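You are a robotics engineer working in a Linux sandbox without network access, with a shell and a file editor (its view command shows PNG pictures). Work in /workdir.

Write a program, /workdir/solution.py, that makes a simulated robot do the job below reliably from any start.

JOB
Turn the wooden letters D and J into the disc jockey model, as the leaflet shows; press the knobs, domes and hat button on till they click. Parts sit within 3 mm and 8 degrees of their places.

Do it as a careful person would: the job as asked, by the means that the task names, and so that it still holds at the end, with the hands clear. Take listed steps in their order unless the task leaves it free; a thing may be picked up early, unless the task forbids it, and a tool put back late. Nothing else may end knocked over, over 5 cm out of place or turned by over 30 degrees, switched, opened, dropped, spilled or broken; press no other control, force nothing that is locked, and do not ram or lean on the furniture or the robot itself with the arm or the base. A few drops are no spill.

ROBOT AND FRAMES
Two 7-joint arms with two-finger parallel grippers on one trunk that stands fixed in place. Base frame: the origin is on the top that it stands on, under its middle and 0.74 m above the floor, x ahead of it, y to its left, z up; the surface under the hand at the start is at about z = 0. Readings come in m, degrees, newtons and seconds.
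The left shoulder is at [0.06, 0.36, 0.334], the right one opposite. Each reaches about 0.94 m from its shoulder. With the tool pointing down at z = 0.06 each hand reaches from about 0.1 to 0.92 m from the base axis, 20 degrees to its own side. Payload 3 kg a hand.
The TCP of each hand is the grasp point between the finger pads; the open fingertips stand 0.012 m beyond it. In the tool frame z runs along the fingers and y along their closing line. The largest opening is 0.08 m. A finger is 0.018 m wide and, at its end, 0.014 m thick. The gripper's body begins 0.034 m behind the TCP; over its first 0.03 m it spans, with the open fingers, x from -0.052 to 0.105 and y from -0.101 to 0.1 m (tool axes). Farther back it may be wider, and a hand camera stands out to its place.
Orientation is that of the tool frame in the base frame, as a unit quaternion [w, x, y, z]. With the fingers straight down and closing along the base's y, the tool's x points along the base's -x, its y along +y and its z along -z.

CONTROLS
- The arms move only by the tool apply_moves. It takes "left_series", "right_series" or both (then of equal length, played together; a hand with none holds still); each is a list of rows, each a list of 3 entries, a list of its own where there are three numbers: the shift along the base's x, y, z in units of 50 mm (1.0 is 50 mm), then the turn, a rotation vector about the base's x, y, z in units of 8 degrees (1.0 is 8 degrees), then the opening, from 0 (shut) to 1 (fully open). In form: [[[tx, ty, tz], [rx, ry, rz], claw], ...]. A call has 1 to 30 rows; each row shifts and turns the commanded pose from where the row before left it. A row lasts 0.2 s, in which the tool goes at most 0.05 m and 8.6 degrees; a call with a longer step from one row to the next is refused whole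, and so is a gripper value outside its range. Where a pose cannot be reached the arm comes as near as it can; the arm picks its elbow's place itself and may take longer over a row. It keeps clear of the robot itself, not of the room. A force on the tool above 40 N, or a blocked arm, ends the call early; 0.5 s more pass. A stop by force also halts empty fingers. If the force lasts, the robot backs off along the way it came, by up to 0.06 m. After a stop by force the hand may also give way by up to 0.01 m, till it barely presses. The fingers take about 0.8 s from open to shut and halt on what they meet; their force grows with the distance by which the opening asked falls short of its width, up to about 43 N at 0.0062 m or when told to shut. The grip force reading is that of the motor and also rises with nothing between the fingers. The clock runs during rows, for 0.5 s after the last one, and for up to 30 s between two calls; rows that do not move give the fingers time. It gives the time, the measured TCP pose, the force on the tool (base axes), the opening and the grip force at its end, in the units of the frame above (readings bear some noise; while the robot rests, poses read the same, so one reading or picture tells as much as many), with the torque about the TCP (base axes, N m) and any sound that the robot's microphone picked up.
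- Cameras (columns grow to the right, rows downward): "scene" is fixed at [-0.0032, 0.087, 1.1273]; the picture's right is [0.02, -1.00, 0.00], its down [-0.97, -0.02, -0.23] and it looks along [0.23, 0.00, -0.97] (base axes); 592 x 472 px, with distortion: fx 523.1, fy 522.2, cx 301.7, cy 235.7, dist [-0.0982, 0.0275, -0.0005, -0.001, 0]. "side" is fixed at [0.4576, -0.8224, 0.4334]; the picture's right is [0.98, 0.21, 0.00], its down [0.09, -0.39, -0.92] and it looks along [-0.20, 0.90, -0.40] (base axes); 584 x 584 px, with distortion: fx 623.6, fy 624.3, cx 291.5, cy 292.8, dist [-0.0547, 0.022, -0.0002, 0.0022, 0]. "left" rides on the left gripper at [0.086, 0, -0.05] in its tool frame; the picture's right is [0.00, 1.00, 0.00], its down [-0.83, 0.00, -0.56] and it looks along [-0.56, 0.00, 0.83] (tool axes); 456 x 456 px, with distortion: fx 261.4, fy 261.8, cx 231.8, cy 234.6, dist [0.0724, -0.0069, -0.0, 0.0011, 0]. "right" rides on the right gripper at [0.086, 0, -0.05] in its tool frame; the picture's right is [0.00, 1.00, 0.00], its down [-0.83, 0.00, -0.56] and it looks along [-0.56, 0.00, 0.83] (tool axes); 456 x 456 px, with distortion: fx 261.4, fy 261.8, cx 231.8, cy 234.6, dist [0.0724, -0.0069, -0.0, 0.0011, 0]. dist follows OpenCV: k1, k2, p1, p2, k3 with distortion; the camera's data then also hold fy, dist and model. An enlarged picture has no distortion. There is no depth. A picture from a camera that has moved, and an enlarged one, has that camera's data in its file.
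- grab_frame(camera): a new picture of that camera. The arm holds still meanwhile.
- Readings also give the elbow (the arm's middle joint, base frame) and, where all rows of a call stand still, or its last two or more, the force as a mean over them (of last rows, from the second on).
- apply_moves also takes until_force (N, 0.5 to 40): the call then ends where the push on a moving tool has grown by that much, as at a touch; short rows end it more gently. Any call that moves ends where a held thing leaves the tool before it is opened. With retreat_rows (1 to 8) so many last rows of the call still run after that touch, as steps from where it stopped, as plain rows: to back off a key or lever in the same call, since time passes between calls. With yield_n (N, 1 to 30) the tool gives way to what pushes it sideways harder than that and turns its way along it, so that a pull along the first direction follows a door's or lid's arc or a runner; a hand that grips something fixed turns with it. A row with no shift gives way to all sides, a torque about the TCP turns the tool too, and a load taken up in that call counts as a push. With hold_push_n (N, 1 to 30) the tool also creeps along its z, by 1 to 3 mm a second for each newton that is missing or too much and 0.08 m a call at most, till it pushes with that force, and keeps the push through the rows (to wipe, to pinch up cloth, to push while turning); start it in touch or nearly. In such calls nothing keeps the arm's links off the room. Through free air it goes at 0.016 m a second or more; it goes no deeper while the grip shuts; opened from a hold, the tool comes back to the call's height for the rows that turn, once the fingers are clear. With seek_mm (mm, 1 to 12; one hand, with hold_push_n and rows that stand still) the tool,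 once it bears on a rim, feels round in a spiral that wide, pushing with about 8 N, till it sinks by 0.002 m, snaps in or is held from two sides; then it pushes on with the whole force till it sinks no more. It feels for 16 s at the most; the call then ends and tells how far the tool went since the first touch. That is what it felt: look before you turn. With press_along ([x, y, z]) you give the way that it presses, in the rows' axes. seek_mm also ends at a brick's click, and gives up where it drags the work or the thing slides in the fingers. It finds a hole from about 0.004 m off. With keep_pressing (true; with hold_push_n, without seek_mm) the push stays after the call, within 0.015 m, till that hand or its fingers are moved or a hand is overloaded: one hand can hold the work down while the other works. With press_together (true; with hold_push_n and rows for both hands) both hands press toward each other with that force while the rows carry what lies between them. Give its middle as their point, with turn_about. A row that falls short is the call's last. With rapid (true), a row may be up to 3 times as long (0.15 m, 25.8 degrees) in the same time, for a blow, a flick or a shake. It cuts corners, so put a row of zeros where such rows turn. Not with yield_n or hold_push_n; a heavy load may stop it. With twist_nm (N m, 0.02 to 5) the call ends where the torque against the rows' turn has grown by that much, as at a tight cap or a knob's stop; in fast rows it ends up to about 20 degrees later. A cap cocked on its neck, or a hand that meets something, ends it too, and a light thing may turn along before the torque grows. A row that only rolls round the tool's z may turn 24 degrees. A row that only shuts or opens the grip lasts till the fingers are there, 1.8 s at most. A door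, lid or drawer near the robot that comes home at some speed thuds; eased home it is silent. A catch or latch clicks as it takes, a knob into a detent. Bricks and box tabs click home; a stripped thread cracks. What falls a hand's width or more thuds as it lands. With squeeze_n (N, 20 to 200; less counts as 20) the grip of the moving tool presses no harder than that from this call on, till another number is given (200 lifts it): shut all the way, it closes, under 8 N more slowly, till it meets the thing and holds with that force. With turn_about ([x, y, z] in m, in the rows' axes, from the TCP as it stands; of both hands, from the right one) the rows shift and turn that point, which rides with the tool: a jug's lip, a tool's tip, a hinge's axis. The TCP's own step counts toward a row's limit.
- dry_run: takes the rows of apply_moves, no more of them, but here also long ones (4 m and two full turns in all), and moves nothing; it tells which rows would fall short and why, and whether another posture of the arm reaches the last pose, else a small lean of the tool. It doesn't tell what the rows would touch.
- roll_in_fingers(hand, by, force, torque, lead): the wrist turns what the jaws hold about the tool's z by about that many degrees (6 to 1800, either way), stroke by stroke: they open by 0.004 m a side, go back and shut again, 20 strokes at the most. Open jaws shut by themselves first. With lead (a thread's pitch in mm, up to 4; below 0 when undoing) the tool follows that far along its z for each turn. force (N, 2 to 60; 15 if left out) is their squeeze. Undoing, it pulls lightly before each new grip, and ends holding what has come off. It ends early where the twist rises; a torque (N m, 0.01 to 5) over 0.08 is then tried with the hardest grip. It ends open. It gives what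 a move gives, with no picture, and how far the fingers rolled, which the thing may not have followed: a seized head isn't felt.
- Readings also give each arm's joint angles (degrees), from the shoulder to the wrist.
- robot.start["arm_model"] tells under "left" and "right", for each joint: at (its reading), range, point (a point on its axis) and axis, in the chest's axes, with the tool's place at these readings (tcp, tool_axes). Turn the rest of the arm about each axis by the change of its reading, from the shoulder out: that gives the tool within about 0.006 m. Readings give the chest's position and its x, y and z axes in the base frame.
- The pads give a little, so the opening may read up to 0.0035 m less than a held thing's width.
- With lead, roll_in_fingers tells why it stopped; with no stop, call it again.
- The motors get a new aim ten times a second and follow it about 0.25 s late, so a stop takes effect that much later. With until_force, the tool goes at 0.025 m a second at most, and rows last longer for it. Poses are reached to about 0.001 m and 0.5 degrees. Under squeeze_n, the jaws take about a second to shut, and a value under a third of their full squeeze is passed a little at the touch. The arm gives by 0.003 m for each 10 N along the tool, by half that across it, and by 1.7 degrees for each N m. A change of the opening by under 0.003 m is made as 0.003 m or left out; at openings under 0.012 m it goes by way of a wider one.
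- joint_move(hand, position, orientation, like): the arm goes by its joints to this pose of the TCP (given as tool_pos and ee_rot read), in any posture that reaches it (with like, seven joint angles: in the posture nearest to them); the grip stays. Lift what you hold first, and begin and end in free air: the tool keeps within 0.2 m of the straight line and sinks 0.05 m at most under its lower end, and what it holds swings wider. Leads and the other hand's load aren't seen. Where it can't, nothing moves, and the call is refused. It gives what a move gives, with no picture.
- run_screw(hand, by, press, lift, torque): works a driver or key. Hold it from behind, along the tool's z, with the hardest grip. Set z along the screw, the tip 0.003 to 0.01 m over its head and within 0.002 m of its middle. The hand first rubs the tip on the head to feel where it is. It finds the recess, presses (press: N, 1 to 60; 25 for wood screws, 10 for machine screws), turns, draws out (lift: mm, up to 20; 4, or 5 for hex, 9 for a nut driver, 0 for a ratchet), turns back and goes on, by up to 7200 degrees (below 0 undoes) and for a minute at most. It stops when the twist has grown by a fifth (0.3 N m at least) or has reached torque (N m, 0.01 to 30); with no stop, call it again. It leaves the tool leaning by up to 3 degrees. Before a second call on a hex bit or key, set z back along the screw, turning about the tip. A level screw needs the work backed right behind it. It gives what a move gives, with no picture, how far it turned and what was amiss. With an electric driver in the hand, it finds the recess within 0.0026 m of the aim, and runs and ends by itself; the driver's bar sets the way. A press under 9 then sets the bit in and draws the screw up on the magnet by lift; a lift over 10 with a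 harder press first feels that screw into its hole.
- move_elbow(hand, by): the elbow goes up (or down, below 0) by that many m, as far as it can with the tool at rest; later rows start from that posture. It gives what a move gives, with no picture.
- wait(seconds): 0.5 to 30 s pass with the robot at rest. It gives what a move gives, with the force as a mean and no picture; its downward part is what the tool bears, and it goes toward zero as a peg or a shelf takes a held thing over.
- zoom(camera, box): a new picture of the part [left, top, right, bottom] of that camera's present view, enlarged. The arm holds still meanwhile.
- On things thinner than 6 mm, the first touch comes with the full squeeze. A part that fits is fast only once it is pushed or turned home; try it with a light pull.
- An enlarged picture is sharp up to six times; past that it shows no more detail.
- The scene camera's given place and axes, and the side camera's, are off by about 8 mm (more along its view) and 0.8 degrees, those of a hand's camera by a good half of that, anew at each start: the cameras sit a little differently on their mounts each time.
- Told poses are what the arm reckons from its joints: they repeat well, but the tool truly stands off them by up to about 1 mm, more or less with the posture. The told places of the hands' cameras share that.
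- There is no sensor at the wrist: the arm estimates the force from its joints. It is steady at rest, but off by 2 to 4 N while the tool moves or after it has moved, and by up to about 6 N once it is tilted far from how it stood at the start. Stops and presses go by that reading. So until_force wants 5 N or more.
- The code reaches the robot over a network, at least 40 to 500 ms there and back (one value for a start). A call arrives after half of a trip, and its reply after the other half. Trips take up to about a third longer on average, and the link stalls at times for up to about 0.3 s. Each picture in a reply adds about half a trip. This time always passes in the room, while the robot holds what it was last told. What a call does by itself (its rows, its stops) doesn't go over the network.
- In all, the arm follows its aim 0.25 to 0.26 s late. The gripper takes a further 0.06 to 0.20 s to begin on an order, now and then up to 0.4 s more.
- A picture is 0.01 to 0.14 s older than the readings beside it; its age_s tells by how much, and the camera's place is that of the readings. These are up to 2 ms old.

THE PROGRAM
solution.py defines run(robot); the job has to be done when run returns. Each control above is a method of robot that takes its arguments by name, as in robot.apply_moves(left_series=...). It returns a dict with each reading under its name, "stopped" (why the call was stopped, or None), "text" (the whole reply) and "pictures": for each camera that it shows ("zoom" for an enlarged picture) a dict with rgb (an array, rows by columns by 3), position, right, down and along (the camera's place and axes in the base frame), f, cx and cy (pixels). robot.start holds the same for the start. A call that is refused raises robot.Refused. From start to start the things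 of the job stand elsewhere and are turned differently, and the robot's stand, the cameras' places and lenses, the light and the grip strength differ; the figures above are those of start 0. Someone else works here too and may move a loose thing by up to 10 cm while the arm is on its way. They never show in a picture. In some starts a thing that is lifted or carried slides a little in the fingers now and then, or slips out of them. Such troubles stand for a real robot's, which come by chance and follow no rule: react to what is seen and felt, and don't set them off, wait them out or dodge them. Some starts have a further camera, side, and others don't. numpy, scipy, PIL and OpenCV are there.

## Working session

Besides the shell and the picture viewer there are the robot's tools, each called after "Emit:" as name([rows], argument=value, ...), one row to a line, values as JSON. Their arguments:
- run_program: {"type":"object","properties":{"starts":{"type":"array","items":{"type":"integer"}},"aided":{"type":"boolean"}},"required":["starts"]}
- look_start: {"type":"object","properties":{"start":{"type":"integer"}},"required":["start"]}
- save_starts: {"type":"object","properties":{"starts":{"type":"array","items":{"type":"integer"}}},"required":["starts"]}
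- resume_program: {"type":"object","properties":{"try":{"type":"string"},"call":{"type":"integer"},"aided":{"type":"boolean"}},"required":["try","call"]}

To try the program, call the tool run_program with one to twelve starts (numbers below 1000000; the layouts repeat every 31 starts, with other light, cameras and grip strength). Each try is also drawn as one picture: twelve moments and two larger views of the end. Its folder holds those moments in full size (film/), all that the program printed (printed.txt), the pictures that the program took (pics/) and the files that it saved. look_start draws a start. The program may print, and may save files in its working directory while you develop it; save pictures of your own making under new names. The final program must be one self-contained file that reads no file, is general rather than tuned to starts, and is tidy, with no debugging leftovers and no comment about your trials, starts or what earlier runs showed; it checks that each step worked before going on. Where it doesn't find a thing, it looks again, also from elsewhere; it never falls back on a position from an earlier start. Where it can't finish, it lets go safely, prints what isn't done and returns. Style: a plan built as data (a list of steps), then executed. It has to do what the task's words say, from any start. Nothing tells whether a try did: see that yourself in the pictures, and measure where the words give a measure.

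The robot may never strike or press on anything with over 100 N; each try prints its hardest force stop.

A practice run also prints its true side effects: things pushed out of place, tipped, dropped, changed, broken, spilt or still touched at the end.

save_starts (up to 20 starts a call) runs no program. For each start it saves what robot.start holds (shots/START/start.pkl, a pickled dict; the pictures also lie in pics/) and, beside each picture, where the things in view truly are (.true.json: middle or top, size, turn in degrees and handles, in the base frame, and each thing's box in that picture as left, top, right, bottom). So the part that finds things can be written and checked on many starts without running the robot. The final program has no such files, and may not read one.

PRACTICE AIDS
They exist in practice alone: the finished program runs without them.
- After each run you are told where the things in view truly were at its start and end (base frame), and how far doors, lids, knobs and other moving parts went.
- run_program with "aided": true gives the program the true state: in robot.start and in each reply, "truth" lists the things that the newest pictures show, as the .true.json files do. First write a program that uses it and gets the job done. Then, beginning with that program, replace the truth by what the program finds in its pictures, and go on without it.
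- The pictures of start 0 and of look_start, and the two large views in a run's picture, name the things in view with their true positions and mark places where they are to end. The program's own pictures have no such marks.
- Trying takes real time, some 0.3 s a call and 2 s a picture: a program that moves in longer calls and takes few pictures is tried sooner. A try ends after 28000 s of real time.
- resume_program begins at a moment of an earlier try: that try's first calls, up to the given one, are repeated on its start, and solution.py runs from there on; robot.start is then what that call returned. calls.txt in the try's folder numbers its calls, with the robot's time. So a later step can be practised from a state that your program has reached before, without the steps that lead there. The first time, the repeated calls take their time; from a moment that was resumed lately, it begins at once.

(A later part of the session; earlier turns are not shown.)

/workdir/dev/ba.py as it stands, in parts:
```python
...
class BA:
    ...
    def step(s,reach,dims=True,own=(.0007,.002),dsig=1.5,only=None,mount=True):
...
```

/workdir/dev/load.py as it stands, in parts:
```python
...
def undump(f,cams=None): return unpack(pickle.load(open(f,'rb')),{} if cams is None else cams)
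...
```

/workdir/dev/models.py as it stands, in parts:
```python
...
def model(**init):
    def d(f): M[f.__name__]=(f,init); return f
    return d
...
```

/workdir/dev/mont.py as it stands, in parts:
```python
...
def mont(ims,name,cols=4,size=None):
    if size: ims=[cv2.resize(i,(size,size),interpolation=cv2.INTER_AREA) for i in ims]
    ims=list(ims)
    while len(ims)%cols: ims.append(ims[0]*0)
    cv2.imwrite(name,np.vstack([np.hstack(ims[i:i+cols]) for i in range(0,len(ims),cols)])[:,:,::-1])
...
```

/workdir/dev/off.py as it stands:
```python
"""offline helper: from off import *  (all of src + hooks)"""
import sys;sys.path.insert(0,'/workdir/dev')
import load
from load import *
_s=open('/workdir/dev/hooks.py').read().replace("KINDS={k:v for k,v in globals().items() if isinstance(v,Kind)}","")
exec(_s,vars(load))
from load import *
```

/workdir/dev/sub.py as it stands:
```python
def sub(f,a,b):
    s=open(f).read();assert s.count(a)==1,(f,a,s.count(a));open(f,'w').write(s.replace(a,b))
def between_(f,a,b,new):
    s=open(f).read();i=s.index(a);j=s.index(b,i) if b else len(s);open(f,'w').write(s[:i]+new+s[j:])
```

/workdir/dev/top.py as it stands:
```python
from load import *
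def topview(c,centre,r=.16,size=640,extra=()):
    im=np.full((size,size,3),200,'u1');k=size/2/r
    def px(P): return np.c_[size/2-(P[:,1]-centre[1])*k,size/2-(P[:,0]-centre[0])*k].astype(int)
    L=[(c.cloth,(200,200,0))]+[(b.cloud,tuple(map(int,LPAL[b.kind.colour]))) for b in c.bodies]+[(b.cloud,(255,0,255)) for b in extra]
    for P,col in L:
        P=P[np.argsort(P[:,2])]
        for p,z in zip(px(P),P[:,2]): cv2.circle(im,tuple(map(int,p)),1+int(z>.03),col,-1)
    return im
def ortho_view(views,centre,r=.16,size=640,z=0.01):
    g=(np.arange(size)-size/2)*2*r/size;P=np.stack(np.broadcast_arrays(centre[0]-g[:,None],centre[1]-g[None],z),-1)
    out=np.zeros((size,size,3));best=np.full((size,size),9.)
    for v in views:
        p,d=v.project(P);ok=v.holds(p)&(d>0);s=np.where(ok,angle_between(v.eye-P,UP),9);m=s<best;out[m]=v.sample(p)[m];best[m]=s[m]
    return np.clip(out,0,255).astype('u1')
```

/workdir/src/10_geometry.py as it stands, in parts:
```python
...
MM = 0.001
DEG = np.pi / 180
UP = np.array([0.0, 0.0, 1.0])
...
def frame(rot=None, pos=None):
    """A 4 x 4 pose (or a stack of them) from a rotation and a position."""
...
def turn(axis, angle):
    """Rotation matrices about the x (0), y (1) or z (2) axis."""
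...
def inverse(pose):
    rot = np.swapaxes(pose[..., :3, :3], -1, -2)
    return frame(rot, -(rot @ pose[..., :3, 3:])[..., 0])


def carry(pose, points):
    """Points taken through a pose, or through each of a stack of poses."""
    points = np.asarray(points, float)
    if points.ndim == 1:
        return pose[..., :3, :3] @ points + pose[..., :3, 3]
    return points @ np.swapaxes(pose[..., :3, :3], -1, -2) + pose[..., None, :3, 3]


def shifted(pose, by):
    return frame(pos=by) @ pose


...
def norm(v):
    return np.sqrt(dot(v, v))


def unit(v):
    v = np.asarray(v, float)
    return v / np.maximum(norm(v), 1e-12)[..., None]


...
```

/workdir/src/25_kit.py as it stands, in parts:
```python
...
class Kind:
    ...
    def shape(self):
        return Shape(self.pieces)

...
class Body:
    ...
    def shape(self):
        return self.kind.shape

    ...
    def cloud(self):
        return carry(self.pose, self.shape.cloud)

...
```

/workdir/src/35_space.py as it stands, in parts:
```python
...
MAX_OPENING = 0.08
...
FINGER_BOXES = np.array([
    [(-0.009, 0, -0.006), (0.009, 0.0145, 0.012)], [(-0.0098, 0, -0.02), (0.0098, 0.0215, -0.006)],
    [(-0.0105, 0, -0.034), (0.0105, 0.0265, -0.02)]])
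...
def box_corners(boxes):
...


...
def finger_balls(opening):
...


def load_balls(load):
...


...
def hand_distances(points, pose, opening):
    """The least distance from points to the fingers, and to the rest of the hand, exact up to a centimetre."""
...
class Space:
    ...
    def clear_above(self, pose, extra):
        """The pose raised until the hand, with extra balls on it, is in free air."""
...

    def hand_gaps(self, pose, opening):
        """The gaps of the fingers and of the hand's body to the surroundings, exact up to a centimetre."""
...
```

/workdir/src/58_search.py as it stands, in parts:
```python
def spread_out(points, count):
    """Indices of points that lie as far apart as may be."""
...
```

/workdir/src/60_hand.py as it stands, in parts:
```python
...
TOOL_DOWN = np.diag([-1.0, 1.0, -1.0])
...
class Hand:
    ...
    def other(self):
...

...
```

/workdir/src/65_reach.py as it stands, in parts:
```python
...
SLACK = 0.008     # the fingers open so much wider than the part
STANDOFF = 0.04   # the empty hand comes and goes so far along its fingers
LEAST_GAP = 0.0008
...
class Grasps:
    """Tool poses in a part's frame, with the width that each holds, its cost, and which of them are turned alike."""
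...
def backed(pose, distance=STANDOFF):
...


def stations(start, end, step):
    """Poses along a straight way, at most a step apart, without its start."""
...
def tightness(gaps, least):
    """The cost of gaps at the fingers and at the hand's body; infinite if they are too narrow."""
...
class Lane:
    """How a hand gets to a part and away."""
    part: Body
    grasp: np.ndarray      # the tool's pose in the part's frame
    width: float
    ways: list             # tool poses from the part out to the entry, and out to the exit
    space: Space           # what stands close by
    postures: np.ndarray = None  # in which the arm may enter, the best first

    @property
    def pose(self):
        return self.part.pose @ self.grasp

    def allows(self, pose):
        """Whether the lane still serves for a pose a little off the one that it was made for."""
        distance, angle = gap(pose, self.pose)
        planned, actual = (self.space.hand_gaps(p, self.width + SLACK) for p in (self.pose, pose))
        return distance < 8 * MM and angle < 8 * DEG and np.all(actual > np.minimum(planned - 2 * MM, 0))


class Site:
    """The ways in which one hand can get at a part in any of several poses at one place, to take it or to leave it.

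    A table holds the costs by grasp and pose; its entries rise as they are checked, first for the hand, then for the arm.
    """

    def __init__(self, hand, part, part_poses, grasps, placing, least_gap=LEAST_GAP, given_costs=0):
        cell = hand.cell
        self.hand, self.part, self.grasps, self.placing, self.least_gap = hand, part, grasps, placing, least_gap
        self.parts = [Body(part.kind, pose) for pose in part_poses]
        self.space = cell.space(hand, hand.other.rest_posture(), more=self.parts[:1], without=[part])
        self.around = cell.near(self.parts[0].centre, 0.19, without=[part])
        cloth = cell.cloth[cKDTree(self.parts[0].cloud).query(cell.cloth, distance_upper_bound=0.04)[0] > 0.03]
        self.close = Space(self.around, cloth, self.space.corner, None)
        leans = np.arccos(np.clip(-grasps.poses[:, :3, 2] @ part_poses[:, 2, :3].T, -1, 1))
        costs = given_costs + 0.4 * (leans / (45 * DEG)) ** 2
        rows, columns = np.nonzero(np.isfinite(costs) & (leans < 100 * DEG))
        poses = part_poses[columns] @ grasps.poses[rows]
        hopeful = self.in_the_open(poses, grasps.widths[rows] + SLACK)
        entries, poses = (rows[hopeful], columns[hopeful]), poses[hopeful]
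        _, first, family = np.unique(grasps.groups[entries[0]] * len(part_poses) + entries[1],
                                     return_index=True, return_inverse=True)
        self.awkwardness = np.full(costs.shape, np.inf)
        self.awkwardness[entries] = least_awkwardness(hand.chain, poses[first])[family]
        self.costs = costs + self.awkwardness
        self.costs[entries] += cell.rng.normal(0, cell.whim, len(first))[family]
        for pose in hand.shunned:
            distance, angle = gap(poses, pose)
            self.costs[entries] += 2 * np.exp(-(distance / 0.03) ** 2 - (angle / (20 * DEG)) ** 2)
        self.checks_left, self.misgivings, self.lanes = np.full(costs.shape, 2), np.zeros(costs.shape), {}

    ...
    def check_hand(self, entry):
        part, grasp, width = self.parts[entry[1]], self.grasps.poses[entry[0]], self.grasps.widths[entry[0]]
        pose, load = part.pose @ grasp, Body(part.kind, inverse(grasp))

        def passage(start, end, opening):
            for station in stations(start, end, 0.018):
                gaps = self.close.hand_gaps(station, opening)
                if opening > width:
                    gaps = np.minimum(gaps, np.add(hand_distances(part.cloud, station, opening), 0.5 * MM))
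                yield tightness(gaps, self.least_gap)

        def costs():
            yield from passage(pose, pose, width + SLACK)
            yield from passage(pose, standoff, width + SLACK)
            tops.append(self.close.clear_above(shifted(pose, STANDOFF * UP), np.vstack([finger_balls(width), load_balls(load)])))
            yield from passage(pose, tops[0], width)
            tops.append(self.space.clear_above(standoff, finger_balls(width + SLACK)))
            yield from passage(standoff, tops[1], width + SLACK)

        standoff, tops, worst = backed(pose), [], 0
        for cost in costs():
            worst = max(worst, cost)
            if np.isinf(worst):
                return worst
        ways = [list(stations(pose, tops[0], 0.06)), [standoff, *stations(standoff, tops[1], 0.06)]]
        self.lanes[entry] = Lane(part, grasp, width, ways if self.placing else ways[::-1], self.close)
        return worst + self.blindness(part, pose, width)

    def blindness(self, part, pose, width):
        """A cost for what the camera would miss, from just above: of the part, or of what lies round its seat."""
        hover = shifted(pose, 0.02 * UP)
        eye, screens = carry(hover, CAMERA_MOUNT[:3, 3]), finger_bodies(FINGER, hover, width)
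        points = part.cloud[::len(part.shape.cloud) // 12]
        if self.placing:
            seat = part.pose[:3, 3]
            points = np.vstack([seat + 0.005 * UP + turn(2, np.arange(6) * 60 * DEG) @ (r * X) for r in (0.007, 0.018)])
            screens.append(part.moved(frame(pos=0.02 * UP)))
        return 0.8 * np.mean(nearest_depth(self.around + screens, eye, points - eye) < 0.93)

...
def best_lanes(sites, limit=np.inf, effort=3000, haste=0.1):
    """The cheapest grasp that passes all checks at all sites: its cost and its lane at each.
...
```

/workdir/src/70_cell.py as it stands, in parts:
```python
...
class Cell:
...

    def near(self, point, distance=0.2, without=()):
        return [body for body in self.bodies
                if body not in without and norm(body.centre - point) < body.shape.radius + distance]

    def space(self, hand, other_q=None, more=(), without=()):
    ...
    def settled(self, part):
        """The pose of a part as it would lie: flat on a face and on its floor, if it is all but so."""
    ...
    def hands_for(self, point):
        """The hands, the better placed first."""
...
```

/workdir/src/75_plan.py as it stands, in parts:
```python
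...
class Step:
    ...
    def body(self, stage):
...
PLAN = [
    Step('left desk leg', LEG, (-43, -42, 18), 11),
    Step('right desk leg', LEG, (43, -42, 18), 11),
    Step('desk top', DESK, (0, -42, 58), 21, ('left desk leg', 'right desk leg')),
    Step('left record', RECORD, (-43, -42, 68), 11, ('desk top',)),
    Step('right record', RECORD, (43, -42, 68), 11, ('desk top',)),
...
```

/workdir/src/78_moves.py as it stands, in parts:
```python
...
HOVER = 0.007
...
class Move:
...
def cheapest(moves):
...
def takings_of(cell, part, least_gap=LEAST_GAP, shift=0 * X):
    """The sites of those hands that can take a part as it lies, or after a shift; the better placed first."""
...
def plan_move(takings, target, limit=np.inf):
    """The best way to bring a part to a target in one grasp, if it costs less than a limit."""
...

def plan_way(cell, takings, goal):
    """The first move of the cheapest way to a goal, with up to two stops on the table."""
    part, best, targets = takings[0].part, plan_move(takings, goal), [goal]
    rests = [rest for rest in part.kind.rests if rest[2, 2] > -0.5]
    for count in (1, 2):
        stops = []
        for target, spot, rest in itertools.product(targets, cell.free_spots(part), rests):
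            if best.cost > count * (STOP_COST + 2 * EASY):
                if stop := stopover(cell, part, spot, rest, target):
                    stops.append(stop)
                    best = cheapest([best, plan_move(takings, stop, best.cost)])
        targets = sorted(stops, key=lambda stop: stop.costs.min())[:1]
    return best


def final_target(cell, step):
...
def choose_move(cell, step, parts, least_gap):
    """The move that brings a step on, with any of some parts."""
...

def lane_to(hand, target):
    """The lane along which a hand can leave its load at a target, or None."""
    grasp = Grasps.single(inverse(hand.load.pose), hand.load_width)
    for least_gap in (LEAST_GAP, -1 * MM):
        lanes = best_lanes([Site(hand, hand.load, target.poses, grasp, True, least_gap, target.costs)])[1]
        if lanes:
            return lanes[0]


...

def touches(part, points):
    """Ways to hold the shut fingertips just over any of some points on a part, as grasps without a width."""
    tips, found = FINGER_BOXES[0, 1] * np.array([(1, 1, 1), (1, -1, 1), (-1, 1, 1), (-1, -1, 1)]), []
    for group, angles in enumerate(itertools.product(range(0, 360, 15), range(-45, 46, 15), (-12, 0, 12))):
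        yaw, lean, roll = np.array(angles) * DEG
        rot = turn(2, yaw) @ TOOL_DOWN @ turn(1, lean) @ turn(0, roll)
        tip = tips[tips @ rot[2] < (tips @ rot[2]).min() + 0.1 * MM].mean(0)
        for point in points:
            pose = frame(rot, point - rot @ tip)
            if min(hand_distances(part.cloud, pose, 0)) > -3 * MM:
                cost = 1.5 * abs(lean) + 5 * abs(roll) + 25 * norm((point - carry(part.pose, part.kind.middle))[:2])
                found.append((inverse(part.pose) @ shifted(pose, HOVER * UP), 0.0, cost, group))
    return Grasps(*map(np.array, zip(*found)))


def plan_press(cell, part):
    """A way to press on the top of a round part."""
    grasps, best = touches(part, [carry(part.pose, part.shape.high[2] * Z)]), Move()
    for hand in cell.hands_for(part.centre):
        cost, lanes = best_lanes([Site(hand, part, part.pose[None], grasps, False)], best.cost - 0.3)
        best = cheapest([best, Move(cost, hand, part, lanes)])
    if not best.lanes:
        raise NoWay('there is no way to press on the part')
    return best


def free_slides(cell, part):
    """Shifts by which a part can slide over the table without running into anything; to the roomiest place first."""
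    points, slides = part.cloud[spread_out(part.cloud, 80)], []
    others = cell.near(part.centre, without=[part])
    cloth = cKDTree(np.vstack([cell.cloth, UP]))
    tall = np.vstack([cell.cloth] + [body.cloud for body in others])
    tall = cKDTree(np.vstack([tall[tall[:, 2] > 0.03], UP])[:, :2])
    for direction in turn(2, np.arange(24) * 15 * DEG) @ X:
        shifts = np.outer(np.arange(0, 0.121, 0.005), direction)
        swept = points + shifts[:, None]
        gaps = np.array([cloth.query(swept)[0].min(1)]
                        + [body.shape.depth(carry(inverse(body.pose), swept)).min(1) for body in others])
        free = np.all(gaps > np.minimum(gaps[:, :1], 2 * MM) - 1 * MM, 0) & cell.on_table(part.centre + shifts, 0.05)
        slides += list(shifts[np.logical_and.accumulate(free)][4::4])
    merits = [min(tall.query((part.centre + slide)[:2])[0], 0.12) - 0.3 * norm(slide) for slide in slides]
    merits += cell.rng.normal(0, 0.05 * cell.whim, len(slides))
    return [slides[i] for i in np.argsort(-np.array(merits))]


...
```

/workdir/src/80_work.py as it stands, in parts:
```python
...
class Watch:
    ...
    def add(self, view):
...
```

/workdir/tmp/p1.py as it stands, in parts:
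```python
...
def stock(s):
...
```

```bash
cd /workdir; cat > tmp/t4.py <<'EOF'
"""t4.py 'L:x,y' ... photo (if stock.pkl) and top view"""
import sys;sys.path.insert(0,'dev');sys.path.insert(0,'tmp')
from top import *
import p1
ims=[];tops=[]
for a in sys.argv[1:]:
    s,xy=a.split(':');c=p1.stock(int(s));p=np.r_[np.array(eval(xy))*MM,0]
    f=sorted(glob.glob(f'runs/*_start{s}/stock.pkl'))
    ims.append(ortho_view(undump(f[-1])['views'],p,size=400) if f else np.zeros((400,400,3),'u1'));tops.append(topview(c,p,size=400))
mont(ims+tops,'tmp/a.png',len(ims))
EOF
python tmp/t4.py 8:197,341 20:621,-206 2>&1 | tail; cat tmp/pl/a.txt tmp/pl/b.txt | grep -E "layout|DRAG|NONE|TIGHT" | cut -c1-230
```

```text
layout 0 219s
  right record | DRAG (34,499,3.6)y94 l 7.0 w0 45/45 | (-44,520,3.6)y94 l 3.0 w42 45/45 63s
  reaching arm | DRAG (206,-285,11.5)y-89 r 4.8 w0 45/45 | (185,-208,11.5)y-89 l 3.7 w10 15/15 7s
  raised arm | DRAG (486,-144,8.1)y-124^91 r 2.7 w0 15/15 | (517,-260,8.1)y-124^91 l 4.3 w10 0/90 6s
layout 2 114s
layout 4 217s
  reaching arm | DRAG (254,-456,12.6)y168 r 4.0 w0 30/30 | (264,-418,12.6)y168 l 3.4 w10 30/30 23s
layout 6 138s
  raised arm | DRAG (529,-255,7.9)y-157^90 r 0.6 w0 0/0 | (559,-307,7.9)y-157^90 r 6.7 w13 4/4 | (186,124,8.3)y131^90 r 3.7 w10 45/45 23s
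layout 8 159s
  right record TIGHT NONE (197,341,4.7)y-92 19s
  raised arm | DRAG (88,115,8.9)y-82^90 l 8.7 w0 30/30 | (45,158,8.9)y-82^90 r 7.2 w13 11/11 | (554,-184,8.3)y-49^90 l 3.1 w10 45/45 24s
layout 10 30s
layout 12 356s
  desk top | DRAG (254,403,11.1)y90^179 l 3.5 w0 45/45 | DRAG (254,443,11.1)y90^179 l 3.5 w0 30/30 | DRAG (271,453,11.1)y90^179 l 2.6 w0 30/30 TIGHT NONE (291,459,11.1)y90^179 52s
  right record | DRAG (476,514,3.4)y-5^5 l 0.4 w0 0/0 | (446,566,3.4)y-5^5 l 1.5 w42 5/0 2s
  reaching arm | DRAG (214,-330,11.1)y71^14 l 4.0 w0 30/30 | DRAG (200,-344,11.1)y71^14 l 4.6 w0 30/30 | DRAG (195,-363,11.1)y71^14 l 4.4 w0 30/30 TIGHT NONE (205,-346,11.1)y71^14 172s
  raised arm | DRAG (520,-207,8.8)y-172^90 r 0.6 w0 0/0 | (540,-241,8.8)y-172^90 l 6.9 w13 11/5 | (383,447,14.3)y161^90 l 2.9 w10 45/45 57s
layout 14 85s
layout 16 344s
  raised arm | DRAG (381,-351,8.3)y161^90 r 1.5 w0 0/0 | (501,-351,8.3)y161^90 r 6.2 w13 11/11 | (400,-27,8.3)y169^90 l 2.9 w10 45/45 41s
  hat button | DRAG (93,-40,6.4)y60 l 3.8 w0 30/30 | (179,-90,6.4)y60 r 1.3 w15 15/15 2s
layout 18 77s
layout 20 294s
  desk top | DRAG (255,401,13.9)y90 l 5.6 w0 45/45 | (255,341,13.9)y90 r 4.4 w54 30/30 41s
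  front knob TIGHT NONE (77,233,7.5)y-119 108s
  raised arm TIGHT NONE (621,-206,8.8)y114^90 4s
  hat button | DRAG (257,-335,7.6)y166^89 r 6.1 w0 30/30 | (277,-330,7.6)y166^89 l 5.9 w15 15/15 | (320,-180,13.5)y0^90 l 2.3 w15 15/75 66s
  right dome | DRAG (171,442,18.6)y-119 l 6.6 w0 45/45 | (223,472,18.6)y-119 l 2.3 w24 30/30 12s
layout 22 116s
layout 24 110s
  right record | DRAG (185,388,4.1)y-146 l 6.1 w0 46/46 | (242,444,4.1)y-146 l 3.1 w42 30/30 32s
  reaching arm | DRAG (240,-426,11.6)y-13 r 4.4 w0 45/45 | (240,-406,11.6)y-13 l 3.3 w10 30/30 5s
layout 26 177s
  desk top | DRAG (254,352,14.2)y90 l 5.2 w0 45/45 | (264,335,14.2)y90 r 3.2 w54 30/30 39s
  reaching arm | DRAG (205,-336,13.2)y-90 r 6.4 w0 45/45 | (216,-374,13.2)y-90 l 3.5 w10 30/30 19s
  raised arm | DRAG (472,-205,7.6)y-89^91 r 3.4 w0 19/19 | (452,-239,7.6)y-89^91 l 4.6 w10 0/90 19s
  headphones | DRAG (523,-236,10.4)y74^95 r 1.7 w0 0/0 | (544,-313,10.4)y74^95 l 2.9 w68 20/75 4s
layout 28 172s
  desk top | DRAG (228,417,13.4)y107 l 4.0 w0 45/45 | (242,431,13.4)y107 l 5.5 w54 45/45 30s
  right record TIGHT NONE (143,260,9.0)y151 76s
layout 30 68s
layout 1 224s
  raised arm | DRAG (220,-44,7.5)y-174^90 l 1.5 w0 0/0 | (181,-34,7.5)y-174^90 l 5.8 w13 4/4 | (387,280,8.3)y101^90 l 2.9 w10 45/45 20s
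layout 3 201s
layout 5 185s
  right speaker | DRAG (201,288,39.2)y-3^10 l 6.5 w0 45/45 | (191,271,39.2)y-3^10 r 6.1 w44 39/30 | (340,-160,41.0)y120 l 1.5 w40 30/30 107s
layout 7 247s
  raised arm | DRAG (572,-311,7.6)y164^89 r 2.3 w0 15/15 | (530,-354,7.6)y164^89 r 6.2 w10 0/0 | (267,177,14.3)y71^90 l 2.9 w10 45/45 23s
layout 9 82s
layout 11 118s
  raised arm | DRAG (409,-186,8.7)y19^89 r 1.2 w0 0/0 | (428,-181,8.7)y19^89 l 7.6 w13 11/11 | (384,286,14.3)y-41^90 l 4.1 w10 45/45 17s
layout 13 143s
  right record TIGHT NONE (46,495,3.8)y66 37s
  mixer | DRAG (440,394,16.7)y-27 l 3.2 w0 0/0 | (343,420,16.7)y-27 l 1.7 w48 15/15 4s
  shirt | DRAG (177,-280,11.5)y85^90 r 4.5 w0 45/45 | (177,-200,11.5)y85^90 l 5.0 w72 15/15 | (424,-23,12.0)y-120^90 l 1.8 w72 30/60 69s
layout 15 75s
layout 17 145s
  right dome TIGHT NONE (196,383,15.3)y-29^17 47s
layout 19 38s
  right record | DRAG (523,143,3.2)y94^4 l 0.4 w0 0/0 | (557,163,3.2)y94^4 l 1.4 w42 4/0 3s
layout 21 100s
layout 23 147s
  desk top | DRAG (253,399,14.2)y-89 l 3.5 w0 45/45 | (264,438,14.2)y-89 l 6.8 w54 0/0 46s
```

View /workdir/tmp/a.png

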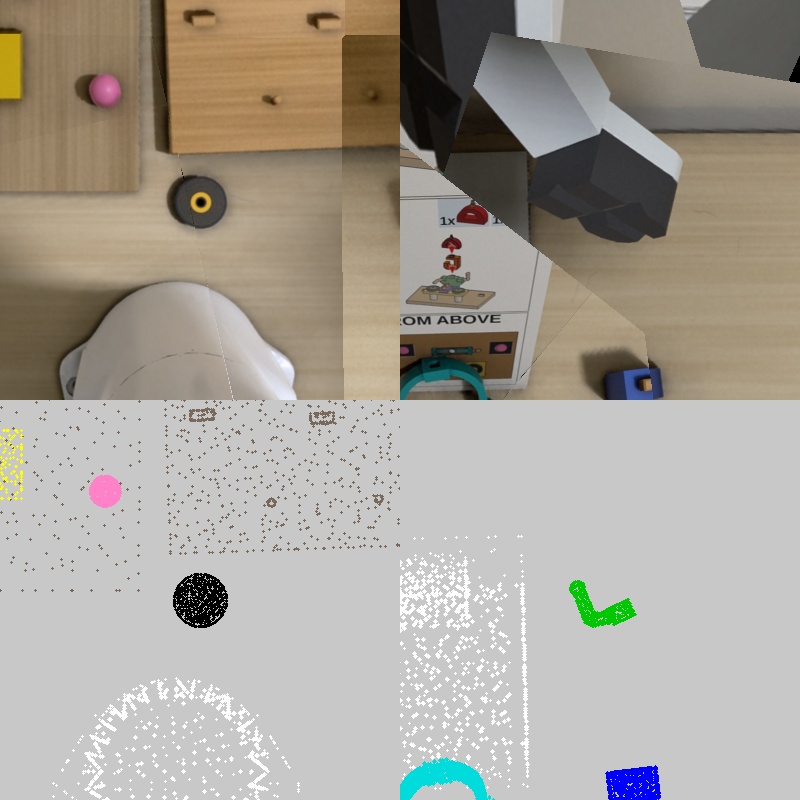

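```bash
cd /workdir; for r in runs/030_*; do echo $r; grep -E -A9 "^\[.*\] drag " $r/log.txt | grep -E "drag|examine|TROUBLE|push" | cut -c1-170 | head -14; done; cat src/55_room.py | head -40; (nohup python tmp/p1.py 0 2 4 6 8 10 12 14 16 18 20 22 24 26 28 30 > tmp/pl/c.txt 2>&1 &) ; (nohup python tmp/p1.py 1 3 5 7 9 11 13 15 17 19 21 23 25 27 29 > tmp/pl/d.txt 2>&1 &)
```

```text
runs/030_start31
[ 375| 594| 138|216] drag RECORD(34,499,3.6)y94 left cost 10.79 [-77.  21.   0.] lean 46 [10.  3. 33.]
[ 423| 627| 140|225]    push 5 True [0.51 0.15 0.44] mm [-0. -0. -0.] deg [-0.8 -0.4  0.2] []
[ 427| 631| 140|226]    dragged [-74.69  20.35 -15.36] mm [ 0.1 -0.2  0.7] deg [ 7.8 -3.2  8.2] []
[ 450| 651| 141|238]    examine RECORD(4,505,4.2)y-147 views 3 share 0.98 colour 0.87 rival 0.75
[ 730|1161| 180|421] drag REACHIN(206,-285,11.5)y-89 right cost 4.76 [-21.  77.   0.] lean 45 [-1.  3. 35.]
[ 758|1188| 181|432]    push 5 True [ 0.25 -0.14 -0.97] mm [ 0.1 -0.1 -0. ] deg [-0.1 -3.   3.5] []
[ 761|1213| 181|433]    dragged [-20.55  75.86  -8.77] mm [-0.2 -0.1  0.1] deg [-1.2 -8.1  4.9] []
[ 772|1230| 183|440]    examine HAT(331,-176,31.1)y-44 views 3 share 0.92 colour 0.85 rival 0.31
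[ 772|1231| 184|440]    examine REACHIN(188,-225,12.6)y-96 views 3 share 0.91 colour 0.97 rival 0.41
[ 847|1353| 204|492] drag REACHIN(188,-225,12.6)y-96 right cost 4.39 [ 5. 19.  0.] lean 45 [-10. -17.  33.]
[ 866|1376| 204|499]    push 5 True [-0.11  0.02  1.72] mm [ 0.4 -0.1 -0.2] deg [-1.7 -2.2  3.4] []
[ 867|1387| 204|500]    dragged [ 5.09 19.22 -6.58] mm [ 0.3  0.  -0.2] deg [-2.  -4.   0.7] []
[ 880|1404| 206|507]    examine REACHIN(189,-222,12.7)y-99 views 3 share 0.97 colour 0.97 rival 0.47
[ 880|1410| 211|507] drag REACHIN(189,-222,12.7)y-99 right cost 4.38 [ 5. 19.  0.] lean 45 [-10. -17.  33.]
runs/030_start32
[ 749|1216| 182|481] drag RAISED_(220,-44,7.5)y-174^90 right cost 2.22 [-39.  10.   0.] lean 0 [-2. 28.  7.]
[ 767|1233| 182|489]    push 5 True [ 0.37 -0.07 -0.86] mm [-0.1 -0.3 -0.2] deg [0. 0. 1.] []
[ 770|1240| 182|490]    dragged [-37.53  11.63  -7.86] mm [ 0.1 -0.4 -0.3] deg [ 4.  -1.4  8.4] []
[ 779|1256| 185|497]    examine RAISED_(173,-35,8.0)y-171^89 views 3 share 0.91 colour 0.96 rival 0.40
runs/030_start37
[ 765|1158| 133|452] drag RAISED_(529,-255,7.9)y-157^90 right cost 0.61 [ 30. -52.   0.] lean 0 [-3. 28.  7.]
[ 791|1186| 133|462]    push 5 True [-0.35 -0.66 -0.86] mm [ 0.1 -0.1 -0. ] deg [-0.2 -1.2  0.2] []
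[ 794|1190| 133|463]    dragged [ 29.65 -51.96 -11.96] mm [ 0.1 -0.1 -0. ] deg [-0.9 -1.9  2.7] []
[ 811|1212| 135|470]    examine RAISED_(536,-293,19.7)y-159^20 views 3 share 0.93 colour 0.92 rival 0.29
runs/030_start38
runs/030_start39
runs/030_start42
[ 646|1008| 133|419] drag RAISED_(409,-186,8.7)y19^89 right cost 1.28 [19.  5.  0.] lean nan [ -3. -28.   7.]
[ 662|1026| 133|427]    push 5 True [ 0.14 -0.2  -0.49] mm [-0.   0.1  0.3] deg [ 0.8 -1.3  0.3] []
[ 664|1030| 133|428]    dragged [ 3.44 -0.2  -7.79] mm [-0.1  0.   0.3] deg [-0.3 -0.7 -0.5] ['stops so far: 1, the hardest at 40 N']
runs/030_start47
[ 908|1442| 242|495] drag RAISED_(381,-351,8.3)y161^90 right cost 1.47 [120.   0.   0.] lean 0 [ -3. -28.   7.]
[ 926|1470| 242|502]    push 5 True [-0.96 -0.06 -0.69] mm [ 0.1  0.  -0.2] deg [0.5 0.3 0.9] ['stops so far: 1, the hardest at 40 N']
[ 931|1552| 242|503]    dragged [ 86.14   0.54 -25.68] mm [ 0.1 -0.1 -0.2] deg [-0.4  0.6  1.9] ['stops so far: 2, the hardest at 54 N']
[ 947|1575| 245|510]    examine RAISED_(420,-442,36.5)y-6^74 views 3 share 0.56 colour 0.48 rival 0.76
[ 957|1589| 249|514]    examine RAISED_(401,-437,26.9)y-3^128 views 5 share 0.42 colour 0.38 rival -16683215.11
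[ 957|1590| 250|514]    examine RAISED_(367,-345,8.1)y156^90 views 3 share 0.81 colour 0.88 rival 0.62
[1723|3249| 492|903] drag BUTTON(93,-40,6.4)y60 left cost 3.85 [ 87. -50.   0.] lean 30 [ 1.  2. 35.]
[1739|3267| 492|912]    push 5 True [-0.43 -0.44 -0.97] mm [ 0.1 -0.1 -0.2] deg [-1.1 -0.8  2.4] ['stops so far: 2, the hardest at 54 N']
[1744|3273| 492|913]    dragged [ 82.27 -48.64 -20.77] mm [ 0.3  0.2 -0.3] deg [-10.6   7.7  12.2] ['stops so far: 2, the hardest at 54 N']
[1766|3298| 494|925]    examine BUTTON(106,-46,7.2)y-125^85 views 3 share 0.92 colour 0.93 rival 0.86
[1781|3317| 495|932]    examine BUTTON(105,-46,7.6)y62^89 views 5 share 0.88 colour 0.93 rival 0.78
runs/030_start57
[ 267| 441| 118|153] drag DESK(254,352,14.2)y90 left cost 5.15 [ 10. -17.   0.] lean 45 [-59.  -2.  32.]
[ 308| 468| 118|160]    push 5 True [ 0.16 -0.85 -0.51] mm [-0.1  0.1  0.1] deg [ 0.5 -3.7  0.4] []
[ 310| 471| 118|161]    dragged [  9.56 -17.05  -7.91] mm [0.2 0.2 0.1] deg [-2.3 -1.2  6.5] []
[ 323| 486| 122|168]    examine DESK(257,344,14.7)y93 views 3 share 0.78 colour 0.98 rival 0.54
[ 783|1312| 273|428] drag REACHIN(205,-336,13.2)y-90 right cost 6.12 [ 10. -39.   0.] lean 45 [-0.  3. 35.]
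[ 824|1350| 274|438]    push 5 True [-0.58 -0.24 -1.12] mm [-0.3 -0.3 -0.4] deg [ 1.5  0.5 -0.4] []
[ 826|1358| 274|439]    dragged [ 10.02 -37.74  -8.51] mm [-0.1 -0.2 -0.2] deg [-0.3  4.2  5.2] []
[ 840|1378| 276|446]    examine HAT(236,-255,30.0)y-63 views 3 share 0.94 colour 0.83 rival 0.27
[ 840|1379| 277|446]    examine HEAD(364,-361,36.1)y-176 views 2 share 0.91 colour 0.94 rival 0.51
[ 855|1482| 335|450] drag REACHIN(212,-363,11.9)y-87 right cost 5.96 [  0. -40.   0.] lean 45 [ 0.  3. 35.]
[ 897|1535| 335|457]    push 5 True [-0.05  0.08 -0.79] mm [-0.  -0.2 -0.1] deg [ 0.9  1.2 -0.5] []
[ 900|1590| 335|458]    dragged [  0.35 -38.82  -8.69] mm [ 0.4 -0.2  0.1] deg [0.6 7.3 7.1] []
[ 911|1634| 337|465]    examine HAT(225,-282,30.2)y-58 views 3 share 0.95 colour 0.88 rival 0.42
[ 911|1635| 339|465]    examine HEAD(363,-377,36.1)y-171 views 3 share 0.81 colour 0.92 rival 0.90

# ----------------------------------------------------------------------------
# The room
# ----------------------------------------------------------------------------

TABLE = np.array([0.8, 1.4])
TRUNK = Kind(painted('black', lathe([(50, 0), (50, 80)]), block((-100, 75), (-30, 30), (80, 108)),
                     *limb([(0, 0, 100), (-200, 0, 900)], 24)))
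FOOT = Kind(painted('white', lathe([(74, 0), (74, 15), (60, 130)]), np.vstack([block((-155, -10), (-98, 98), (0, 18)), slab(90, 130, (0, 18))])))
LEAFLET = Kind(painted('white', block((0, 200), (-210, 210), (0, 4)), prism([(0, 4), (5, 4), (165, 259), (161, 262)], 420),
                       prism([(130, 200), (180, 4), (190, 4), (136, 208)], 330)))
LEAFLET_FROM_CORNER = np.array([-0.211, -0.7, 0])
BOARD = Kind(painted('wood', slab(270, 240, (0, 6))))
PEG_BOARD = Kind(BOARD.pieces + painted('wood', *(slab(width, depth, (6, top)) + (x, y, 0) for x, y, width, depth, top in (
    (92, -42, 16, 16, 72), (92, -42, 8, 8, 80), (92, 79, 8, 14, 16), (-25, 89, 7, 7, 16), (-62, -96, 7, 7, 16)))))
MAP_STEP = 0.003


def warmth(rgb):
    return np.log((rgb[..., 0] + 8) / (rgb[..., 2] + 8))


def find_corner(views, guess=(0.72, 0.75), reach=(0.22, 0.35)):
    """The table's far left corner, from where its warm wood gives way to the pale walls and the leaflet."""
    pairs = []
    for step in (0.012, 0.025):
        pairs += [((-step, y, 0), (step, y, 0)) for y in np.arange(-1.38, 0, 0.03) if abs(y + 0.7) > 0.3]
        pairs += [((x, -step, 0), (x, step, 0)) for x in np.arange(-0.7, 0, 0.03)]
        slope = np.array([0.16, 0, 0.26])
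        pairs += [LEAFLET_FROM_CORNER + y * Y + [-step * X, step / 2 * unit(slope)] for y in np.arange(-0.2, 0.21, 0.02)]
        pairs += [LEAFLET_FROM_CORNER + share * slope + np.outer([0.21 + step, 0.21 - step / 2], side * Y)
                  for share in np.arange(0.03, 0.5, 0.05) for side in (1, -1)]
    pairs = np.array(pairs)
    corners = np.array(list(itertools.product(*(np.arange(a - b, a + b, 0.006) for a, b in zip(guess, reach)), [0])))
    score = np.zeros(len(corners))
    for view in views:
        for chunk in np.array_split(np.arange(len(corners)), len(corners) // 300 + 1):
            pixels, depth = view.project(corners[chunk, None, None] + pairs)
            warm = warmth(view.sample(pixels, 1.5))
            seen = (view.holds(pixels) & (depth > 0.1)).all(-1)
```

```bash
cd /workdir; cat src/10_geometry.py | sed -n 1,114p; cat dev/sub.py; cat dev/off.py; grep -n "def spread_out" -A12 src/*.py; grep -n "def box_distance" -A6 src/*.py
```

```text
import itertools
from collections import Counter
from dataclasses import dataclass, replace
from functools import cached_property, lru_cache

import cv2
import numpy as np
from scipy import ndimage
from scipy.spatial import ConvexHull, cKDTree
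from scipy.spatial.transform import Rotation

cv2.setNumThreads(0)

MM = 0.001
DEG = np.pi / 180
UP = np.array([0.0, 0.0, 1.0])


# ----------------------------------------------------------------------------
# Frames
# ----------------------------------------------------------------------------

def frame(rot=None, pos=None):
    """A 4 x 4 pose (or a stack of them) from a rotation and a position."""
    rot = np.eye(3) if rot is None else np.asarray(rot, float)
    pos = np.zeros(3) if pos is None else np.asarray(pos, float)
    out = np.zeros(np.broadcast_shapes(rot.shape[:-2], pos.shape[:-1]) + (4, 4))
    out[..., :3, :3], out[..., :3, 3], out[..., 3, 3] = rot, pos, 1
    return out


def turn(axis, angle):
    """Rotation matrices about the x (0), y (1) or z (2) axis."""
    angle = np.asarray(angle, float)
    i, j = (axis + 1) % 3, (axis + 2) % 3
    out = np.zeros(angle.shape + (3, 3))
    out[..., axis, axis] = 1
    out[..., i, i] = out[..., j, j] = np.cos(angle)
    out[..., j, i] = np.sin(angle)
    out[..., i, j] = -out[..., j, i]
    return out


def inverse(pose):
    rot = np.swapaxes(pose[..., :3, :3], -1, -2)
    return frame(rot, -(rot @ pose[..., :3, 3:])[..., 0])


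def carry(pose, points):
    """Points taken through a pose, or through each of a stack of poses."""
    points = np.asarray(points, float)
    if points.ndim == 1:
        return pose[..., :3, :3] @ points + pose[..., :3, 3]
    return points @ np.swapaxes(pose[..., :3, :3], -1, -2) + pose[..., None, :3, 3]


def shifted(pose, by):
    return frame(pos=by) @ pose


def rot_of(vector):
    return Rotation.from_rotvec(vector).as_matrix()


def vector_of(rot):
    return Rotation.from_matrix(rot).as_rotvec()


def dot(a, b):
    return np.einsum('...i,...i->...', a, b)


def norm(v):
    return np.sqrt(dot(v, v))


def unit(v):
    v = np.asarray(v, float)
    return v / np.maximum(norm(v), 1e-12)[..., None]


def angle_between(a, b):
    return np.arccos(np.clip(dot(unit(a), unit(b)), -1, 1))


def rot_onto(a, b):
    """The least rotation that takes direction a to direction b."""
    axis = np.cross(unit(a), unit(b))
    if norm(axis) < 1e-9:
        axis = np.cross(a, [0.6, 0.8, 0.0] if abs(unit(a)[2]) > 0.5 else UP)
    return rot_of(unit(axis) * angle_between(a, b))


def gap(a, b):
    """Distance and angle between two poses."""
    cosine = (np.sum(a[..., :3, :3] * b[..., :3, :3], (-1, -2)) - 1) / 2
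    return norm(a[..., :3, 3] - b[..., :3, 3]), np.arccos(np.clip(cosine, -1, 1))


def steps_between(a, b):
    """The shift and the rotation vector from one pose to another."""
    return b[:3, 3] - a[:3, 3], vector_of(b[:3, :3] @ a[:3, :3].T)


def between(a, b, share):
    shift, rotation = steps_between(a, b)
    return frame(rot_of(rotation * share) @ a[:3, :3], a[:3, 3] + share * shift)


def box_distance(points, low, high):
    """Signed distance from points to a box that lies along the axes."""
    out = np.maximum(low - points, points - high)
    return norm(np.maximum(out, 0)) + np.minimum(np.maximum.reduce(list(np.moveaxis(out, -1, 0))), 0)

def sub(f,a,b):
    s=open(f).read();assert s.count(a)==1,(f,a,s.count(a));open(f,'w').write(s.replace(a,b))
def between_(f,a,b,new):
    s=open(f).read();i=s.index(a);j=s.index(b,i) if b else len(s);open(f,'w').write(s[:i]+new+s[j:])
"""offline helper: from off import *  (all of src + hooks)"""
import sys;sys.path.insert(0,'/workdir/dev')
import load
from load import *
_s=open('/workdir/dev/hooks.py').read().replace("KINDS={k:v for k,v in globals().items() if isinstance(v,Kind)}","")
exec(_s,vars(load))
from load import *
src/58_search.py:3:def spread_out(points, count):
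src/58_search.py-4-    """Indices of points that lie as far apart as may be."""
src/58_search.py-5-    chosen, distance = [0], norm(points - points[0])
src/58_search.py-6-    for _ in range(min(count, len(points)) - 1):
src/58_search.py-7-        chosen.append(distance.argmax())
src/58_search.py-8-        distance = np.minimum(distance, norm(points - points[chosen[-1]]))
src/58_search.py-9-    return np.array(chosen)
src/58_search.py-10-
src/58_search.py-11-
src/58_search.py-12-class Outline:
src/58_search.py-13-    """A blob's paint in one view: samples of its border, and for each pixel the way to where the paint may be."""
src/58_search.py-14-
src/58_search.py-15-    def __init__(self, sight, blob):
src/10_geometry.py:110:def box_distance(points, low, high):
src/10_geometry.py-111-    """Signed distance from points to a box that lies along the axes."""
src/10_geometry.py-112-    out = np.maximum(low - points, points - high)
src/10_geometry.py-113-    return norm(np.maximum(out, 0)) + np.minimum(np.maximum.reduce(list(np.moveaxis(out, -1, 0))), 0)
src/10_geometry.py-114-
```

```bash
cd /workdir; cp -r src tmp/src_before_nudge; cat > /tmp/ed.py <<'EOF'
from sub import *
f='src/65_reach.py'
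sub(f,'''    A table holds the costs by grasp and pose; its entries rise as they are checked, first for the hand, then for the arm.
    """

    def __init__(self, hand, part, part_poses, grasps, placing, least_gap=LEAST_GAP, given_costs=0):
        cell = hand.cell
        self.hand, self.part, self.grasps, self.placing, self.least_gap = hand, part, grasps, placing, least_gap
''','''    A table holds the costs by grasp and pose; its entries rise as they are checked, first for the hand, then for the arm.
    With a slide, the hand pushes the part so far over the table before it lifts.
    """

    def __init__(self, hand, part, part_poses, grasps, placing, least_gap=LEAST_GAP, given_costs=0, slide=0 * X):
        cell = hand.cell
        self.hand, self.part, self.grasps, self.placing, self.least_gap = hand, part, grasps, placing, least_gap
        self.slide = slide
''')
sub(f,"cell.near(self.parts[0].centre, 0.19, without=[part])","cell.near(self.parts[0].centre, 0.19 + norm(slide), without=[part])")
between_(f,"        def passage(start, end, opening):","    def blindness(",'''        end, opening = shifted(pose, self.slide), width + SLACK
        loaded = opening if self.slide.any() else width

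        def passage(start, end, opening, step=0.018, by_part=True):
            for station in stations(start, end, step):
                gaps = self.close.hand_gaps(station, opening)
                if by_part:
                    gaps = np.minimum(gaps, np.add(hand_distances(part.cloud, station, opening), 0.5 * MM))
                yield tightness(gaps, self.least_gap)

        def costs():
            yield from passage(pose, pose, opening)
            yield from passage(pose, standoff, opening)
            yield from passage(pose, end, loaded, 0.01, by_part=False) if self.slide.any() else ()
            riders = np.vstack([finger_balls(loaded), load_balls(load)])
            tops.append(self.close.clear_above(shifted(end, STANDOFF * UP), riders))
            yield from passage(end, tops[0], loaded, by_part=False)
            tops.append(self.space.clear_above(standoff, finger_balls(opening)))
            yield from passage(standoff, tops[1], opening)

        standoff, tops, worst = backed(pose), [], 0
        for cost in costs():
            worst = max(worst, cost)
            if np.isinf(worst):
                return worst
        sweep = stations(pose, end, 0.06) if self.slide.any() else []
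        ways = [[*sweep, *stations(end, tops[0], 0.06)], [standoff, *stations(standoff, tops[1], 0.06)]]
        self.lanes[entry] = Lane(part, grasp, width, ways if self.placing else ways[::-1], self.close, self.slide)
        return worst + self.blindness(part, pose, width)

''')
sub(f,'''        pose, load = part.pose @ grasp, Body(part.kind, inverse(grasp))

        end,''','''        pose, load = part.pose @ grasp, Body(part.kind, inverse(grasp))
        end,''')
sub(f,'''    space: Space           # what stands close by
''','''    space: Space           # what stands close by
    slide: np.ndarray      # by which the part is pushed over the table, if at all
''')
f='src/78_moves.py'
sub(f,'''def plan_way(cell, takings, goal):
    """The first move of the cheapest way to a goal, with up to two stops on the table."""
    part, best, targets = takings[0].part, plan_move(takings, goal), [goal]
''','''def plan_way(cell, takings, goal, direct=True):
    """The first move of the cheapest way to a goal, with up to two stops on the table."""
    part, best, targets = takings[0].part, plan_move(takings, goal) if direct else Move(), [goal]
''')
sub(f,'''def lane_to(hand, target):''','''def last_step_for(part):
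    return next(step for step in PLAN[::-1] if step.kind is part.kind)


def plan_aside(cell, part):
    """A move that puts a part on a free spot until its turn comes."""
    takings = takings_of(cell, part)
    return plan_way(cell, takings, final_target(cell, last_step_for(part)), direct=False) if takings else Move()


def gets_hemmed_in(cell, part):
    """Whether a part would be out of reach behind the model by the time that it is needed."""
    earlier = PLAN[:PLAN.index(last_step_for(part))]
    if norm(part.centre - cell.model[0].centre) > 0.25 or len(earlier) < 2:
        return False
    with cell.supposing(cell.model[:1] + [step.body(cell.model[0]) for step in earlier],
                        [other for other in cell.loose if last_step_for(other) not in earlier]):
        return not takings_of(cell, part)


def in_the_way(cell, step, parts):
    """The other loose parts that bar the best move for a step."""
    with cell.supposing(cell.model, parts):
        lanes = choose_move(cell, step, parts, LEAST_GAP).lanes or []
    places = [(place, lane.width + SLACK) for lane in lanes for way in lane.ways
              for start, end in zip([lane.pose, *way], way) for place in (start, *stations(start, end, 0.018))]
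    return [other for other in cell.loose if other not in parts
            and any(np.isinf(tightness(hand_distances(other.cloud, *place), LEAST_GAP)) for place in places)]


def lane_to(hand, target):''')
between_(f,"def touches(part, points):","def plan_press",'''def touches(part, point):
    """Ways to hold the shut fingertips just over a point on a part, as grasps without a width."""
    tips, found = FINGER_BOXES[0, 1] * np.array([(1, 1, 1), (1, -1, 1), (-1, 1, 1), (-1, -1, 1)]), []
    for group, angles in enumerate(itertools.product(range(0, 360, 15), range(-45, 46, 15), (-12, 0, 12))):
        yaw, lean, roll = np.array(angles) * DEG
        rot = turn(2, yaw) @ TOOL_DOWN @ turn(1, lean) @ turn(0, roll)
        pose = frame(rot, point - rot @ tips[tips @ rot[2] < (tips @ rot[2]).min() + 0.1 * MM].mean(0))
        if min(hand_distances(part.cloud, pose, 0)) > -3 * MM:
            found.append((inverse(part.pose) @ shifted(pose, HOVER * UP), 0.0, 1.5 * abs(lean) + 5 * abs(roll), group))
    return Grasps(*map(np.array, zip(*found)))


''')
sub(f,"touches(part, [carry(part.pose, part.shape.high[2] * Z)])","touches(part, carry(part.pose, part.shape.high[2] * Z))")
between_(f,"        slides += list(shifts","",'''        slides += list(shifts[np.logical_and.accumulate(free)][6::3])
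    slides = np.reshape(slides, (-1, 3))
    merits = np.minimum(tall.query((part.centre + slides)[:, :2])[0], 0.12) - 0.3 * norm(slides)
    merits += cell.rng.normal(0, 0.05 * cell.whim, len(slides))
    while np.isfinite(merits).any():
        best = slides[merits.argmax()]
        merits[norm(slides - best) < 0.35 * norm(best)] = -np.inf
        yield best


def last_passage(points, boxes, way):
    """How far points have to go along a way until the last has left some boxes, and which point that is."""
    times = (boxes[:, :, None] - points) / np.where(np.abs(way) < 1e-6, 1e-6, way)
    entries, exits = times.min(1).max(-1), times.max(1).min(-1)
    exits = np.where(entries < exits, exits, -np.inf).max(0)
    return exits.max(), exits.argmax()


def pushes(part, slide):
    """Ways to hold a fingertip low behind a part, the hand shut or wide open, as grasps. Square on and central is cheap."""
    way, points, found = unit(slide), part.cloud[spread_out(part.cloud, 200)], []
    middle = np.r_[carry(part.pose, part.kind.middle)[:2], points[:, 2].min()]
    pair, finger = FINGER_BOXES.copy(), FINGER_BOXES + MAX_OPENING / 2 * Y
    pair[:, 0, 1] = -pair[:, 1, 1]
    pushers = [(0, pair), (MAX_OPENING, finger), (MAX_OPENING, np.sort(finger * [1, -1, 1], 1))]
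    ways = itertools.product(np.arange(24) * 15 * DEG, np.arange(-45, 46, 15) * DEG, pushers)
    for group, (yaw, lean, (opening, boxes)) in enumerate(ways):
        rot = turn(2, np.arctan2(way[1], way[0]) + yaw) @ TOOL_DOWN @ turn(1, lean)
        tip = box_corners(boxes[:1]) @ rot.T
        tip = tip[tip[:, 2] < tip[:, 2].min() + 0.1 * MM].mean(0)
        for aside, height in itertools.product((0, 0.01, -0.01), (2.5 * MM, 8.5 * MM)):
            place = middle + aside * np.cross(UP, way) + height * UP - tip
            (clear, _), (firm, contact) = (last_passage((points - place) @ rot, boxes + [[-margin], [margin]], way @ rot)
                                           for margin in (3 * MM, -2 * MM))
            if clear - firm < 0.4 * norm(slide):
                cost = (abs(np.sin(2 * yaw)) + 60 * abs(aside) + 50 * height + 0.5 * bool(opening) + 20 * (clear - firm)
                        + 60 * max(0, points[contact, 2] - middle[2] - 0.02))
                found.append((inverse(part.pose) @ frame(rot, place - clear * way), opening - SLACK, cost, group))
    return Grasps(*map(np.array, zip(*found)))


def plan_nudge(cell, part):
    """A way to push a part to where it can be taken, or else to where there is more room."""
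    lying, fallback = Body(part.kind, cell.settled(part)), Move()
    for slide in itertools.islice(free_slides(cell, part), 20):
        grasps, best = pushes(lying, slide), Move()
        for hand in cell.hands_for(part.centre):
            site = Site(hand, part, lying.pose[None], grasps, False, slide=slide)
            cost, lanes = best_lanes([site], best.cost - 0.5, 600, 0.2)
            best = cheapest([best, Move(cost, hand, part, lanes)])
        if best.lanes and takings_of(cell, part, shift=slide):
            return best
        fallback = fallback if fallback.lanes else best
    return fallback
''')
sub(f,'"""Shifts by which a part can slide over the table without running into anything; to the roomiest place first."""','"""Distinct shifts by which a part can slide without running into anything; to the roomiest place first."""')
f='src/70_cell.py'
sub(f,'''    def near(self, point''','''    @contextmanager
    def supposing(self, model, loose):
        actual, self.model, self.loose = (self.model, self.loose), model, loose
        try:
            yield
        finally:
            self.model, self.loose = actual

    def near(self, point''')
sub('src/10_geometry.py',"from dataclasses import dataclass, replace","from contextlib import contextmanager\nfrom dataclasses import dataclass")
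EOF
PYTHONPATH=dev python /tmp/ed.py; grep -n "replace(" src/*.py; cat tmp/pl/c.txt tmp/pl/d.txt | cut -c1-230
```

```text
src/80_work.py:204:    hand.enter(replace(start, ways=[start.ways[0], [end.pose, *end.ways[1]]]))
```

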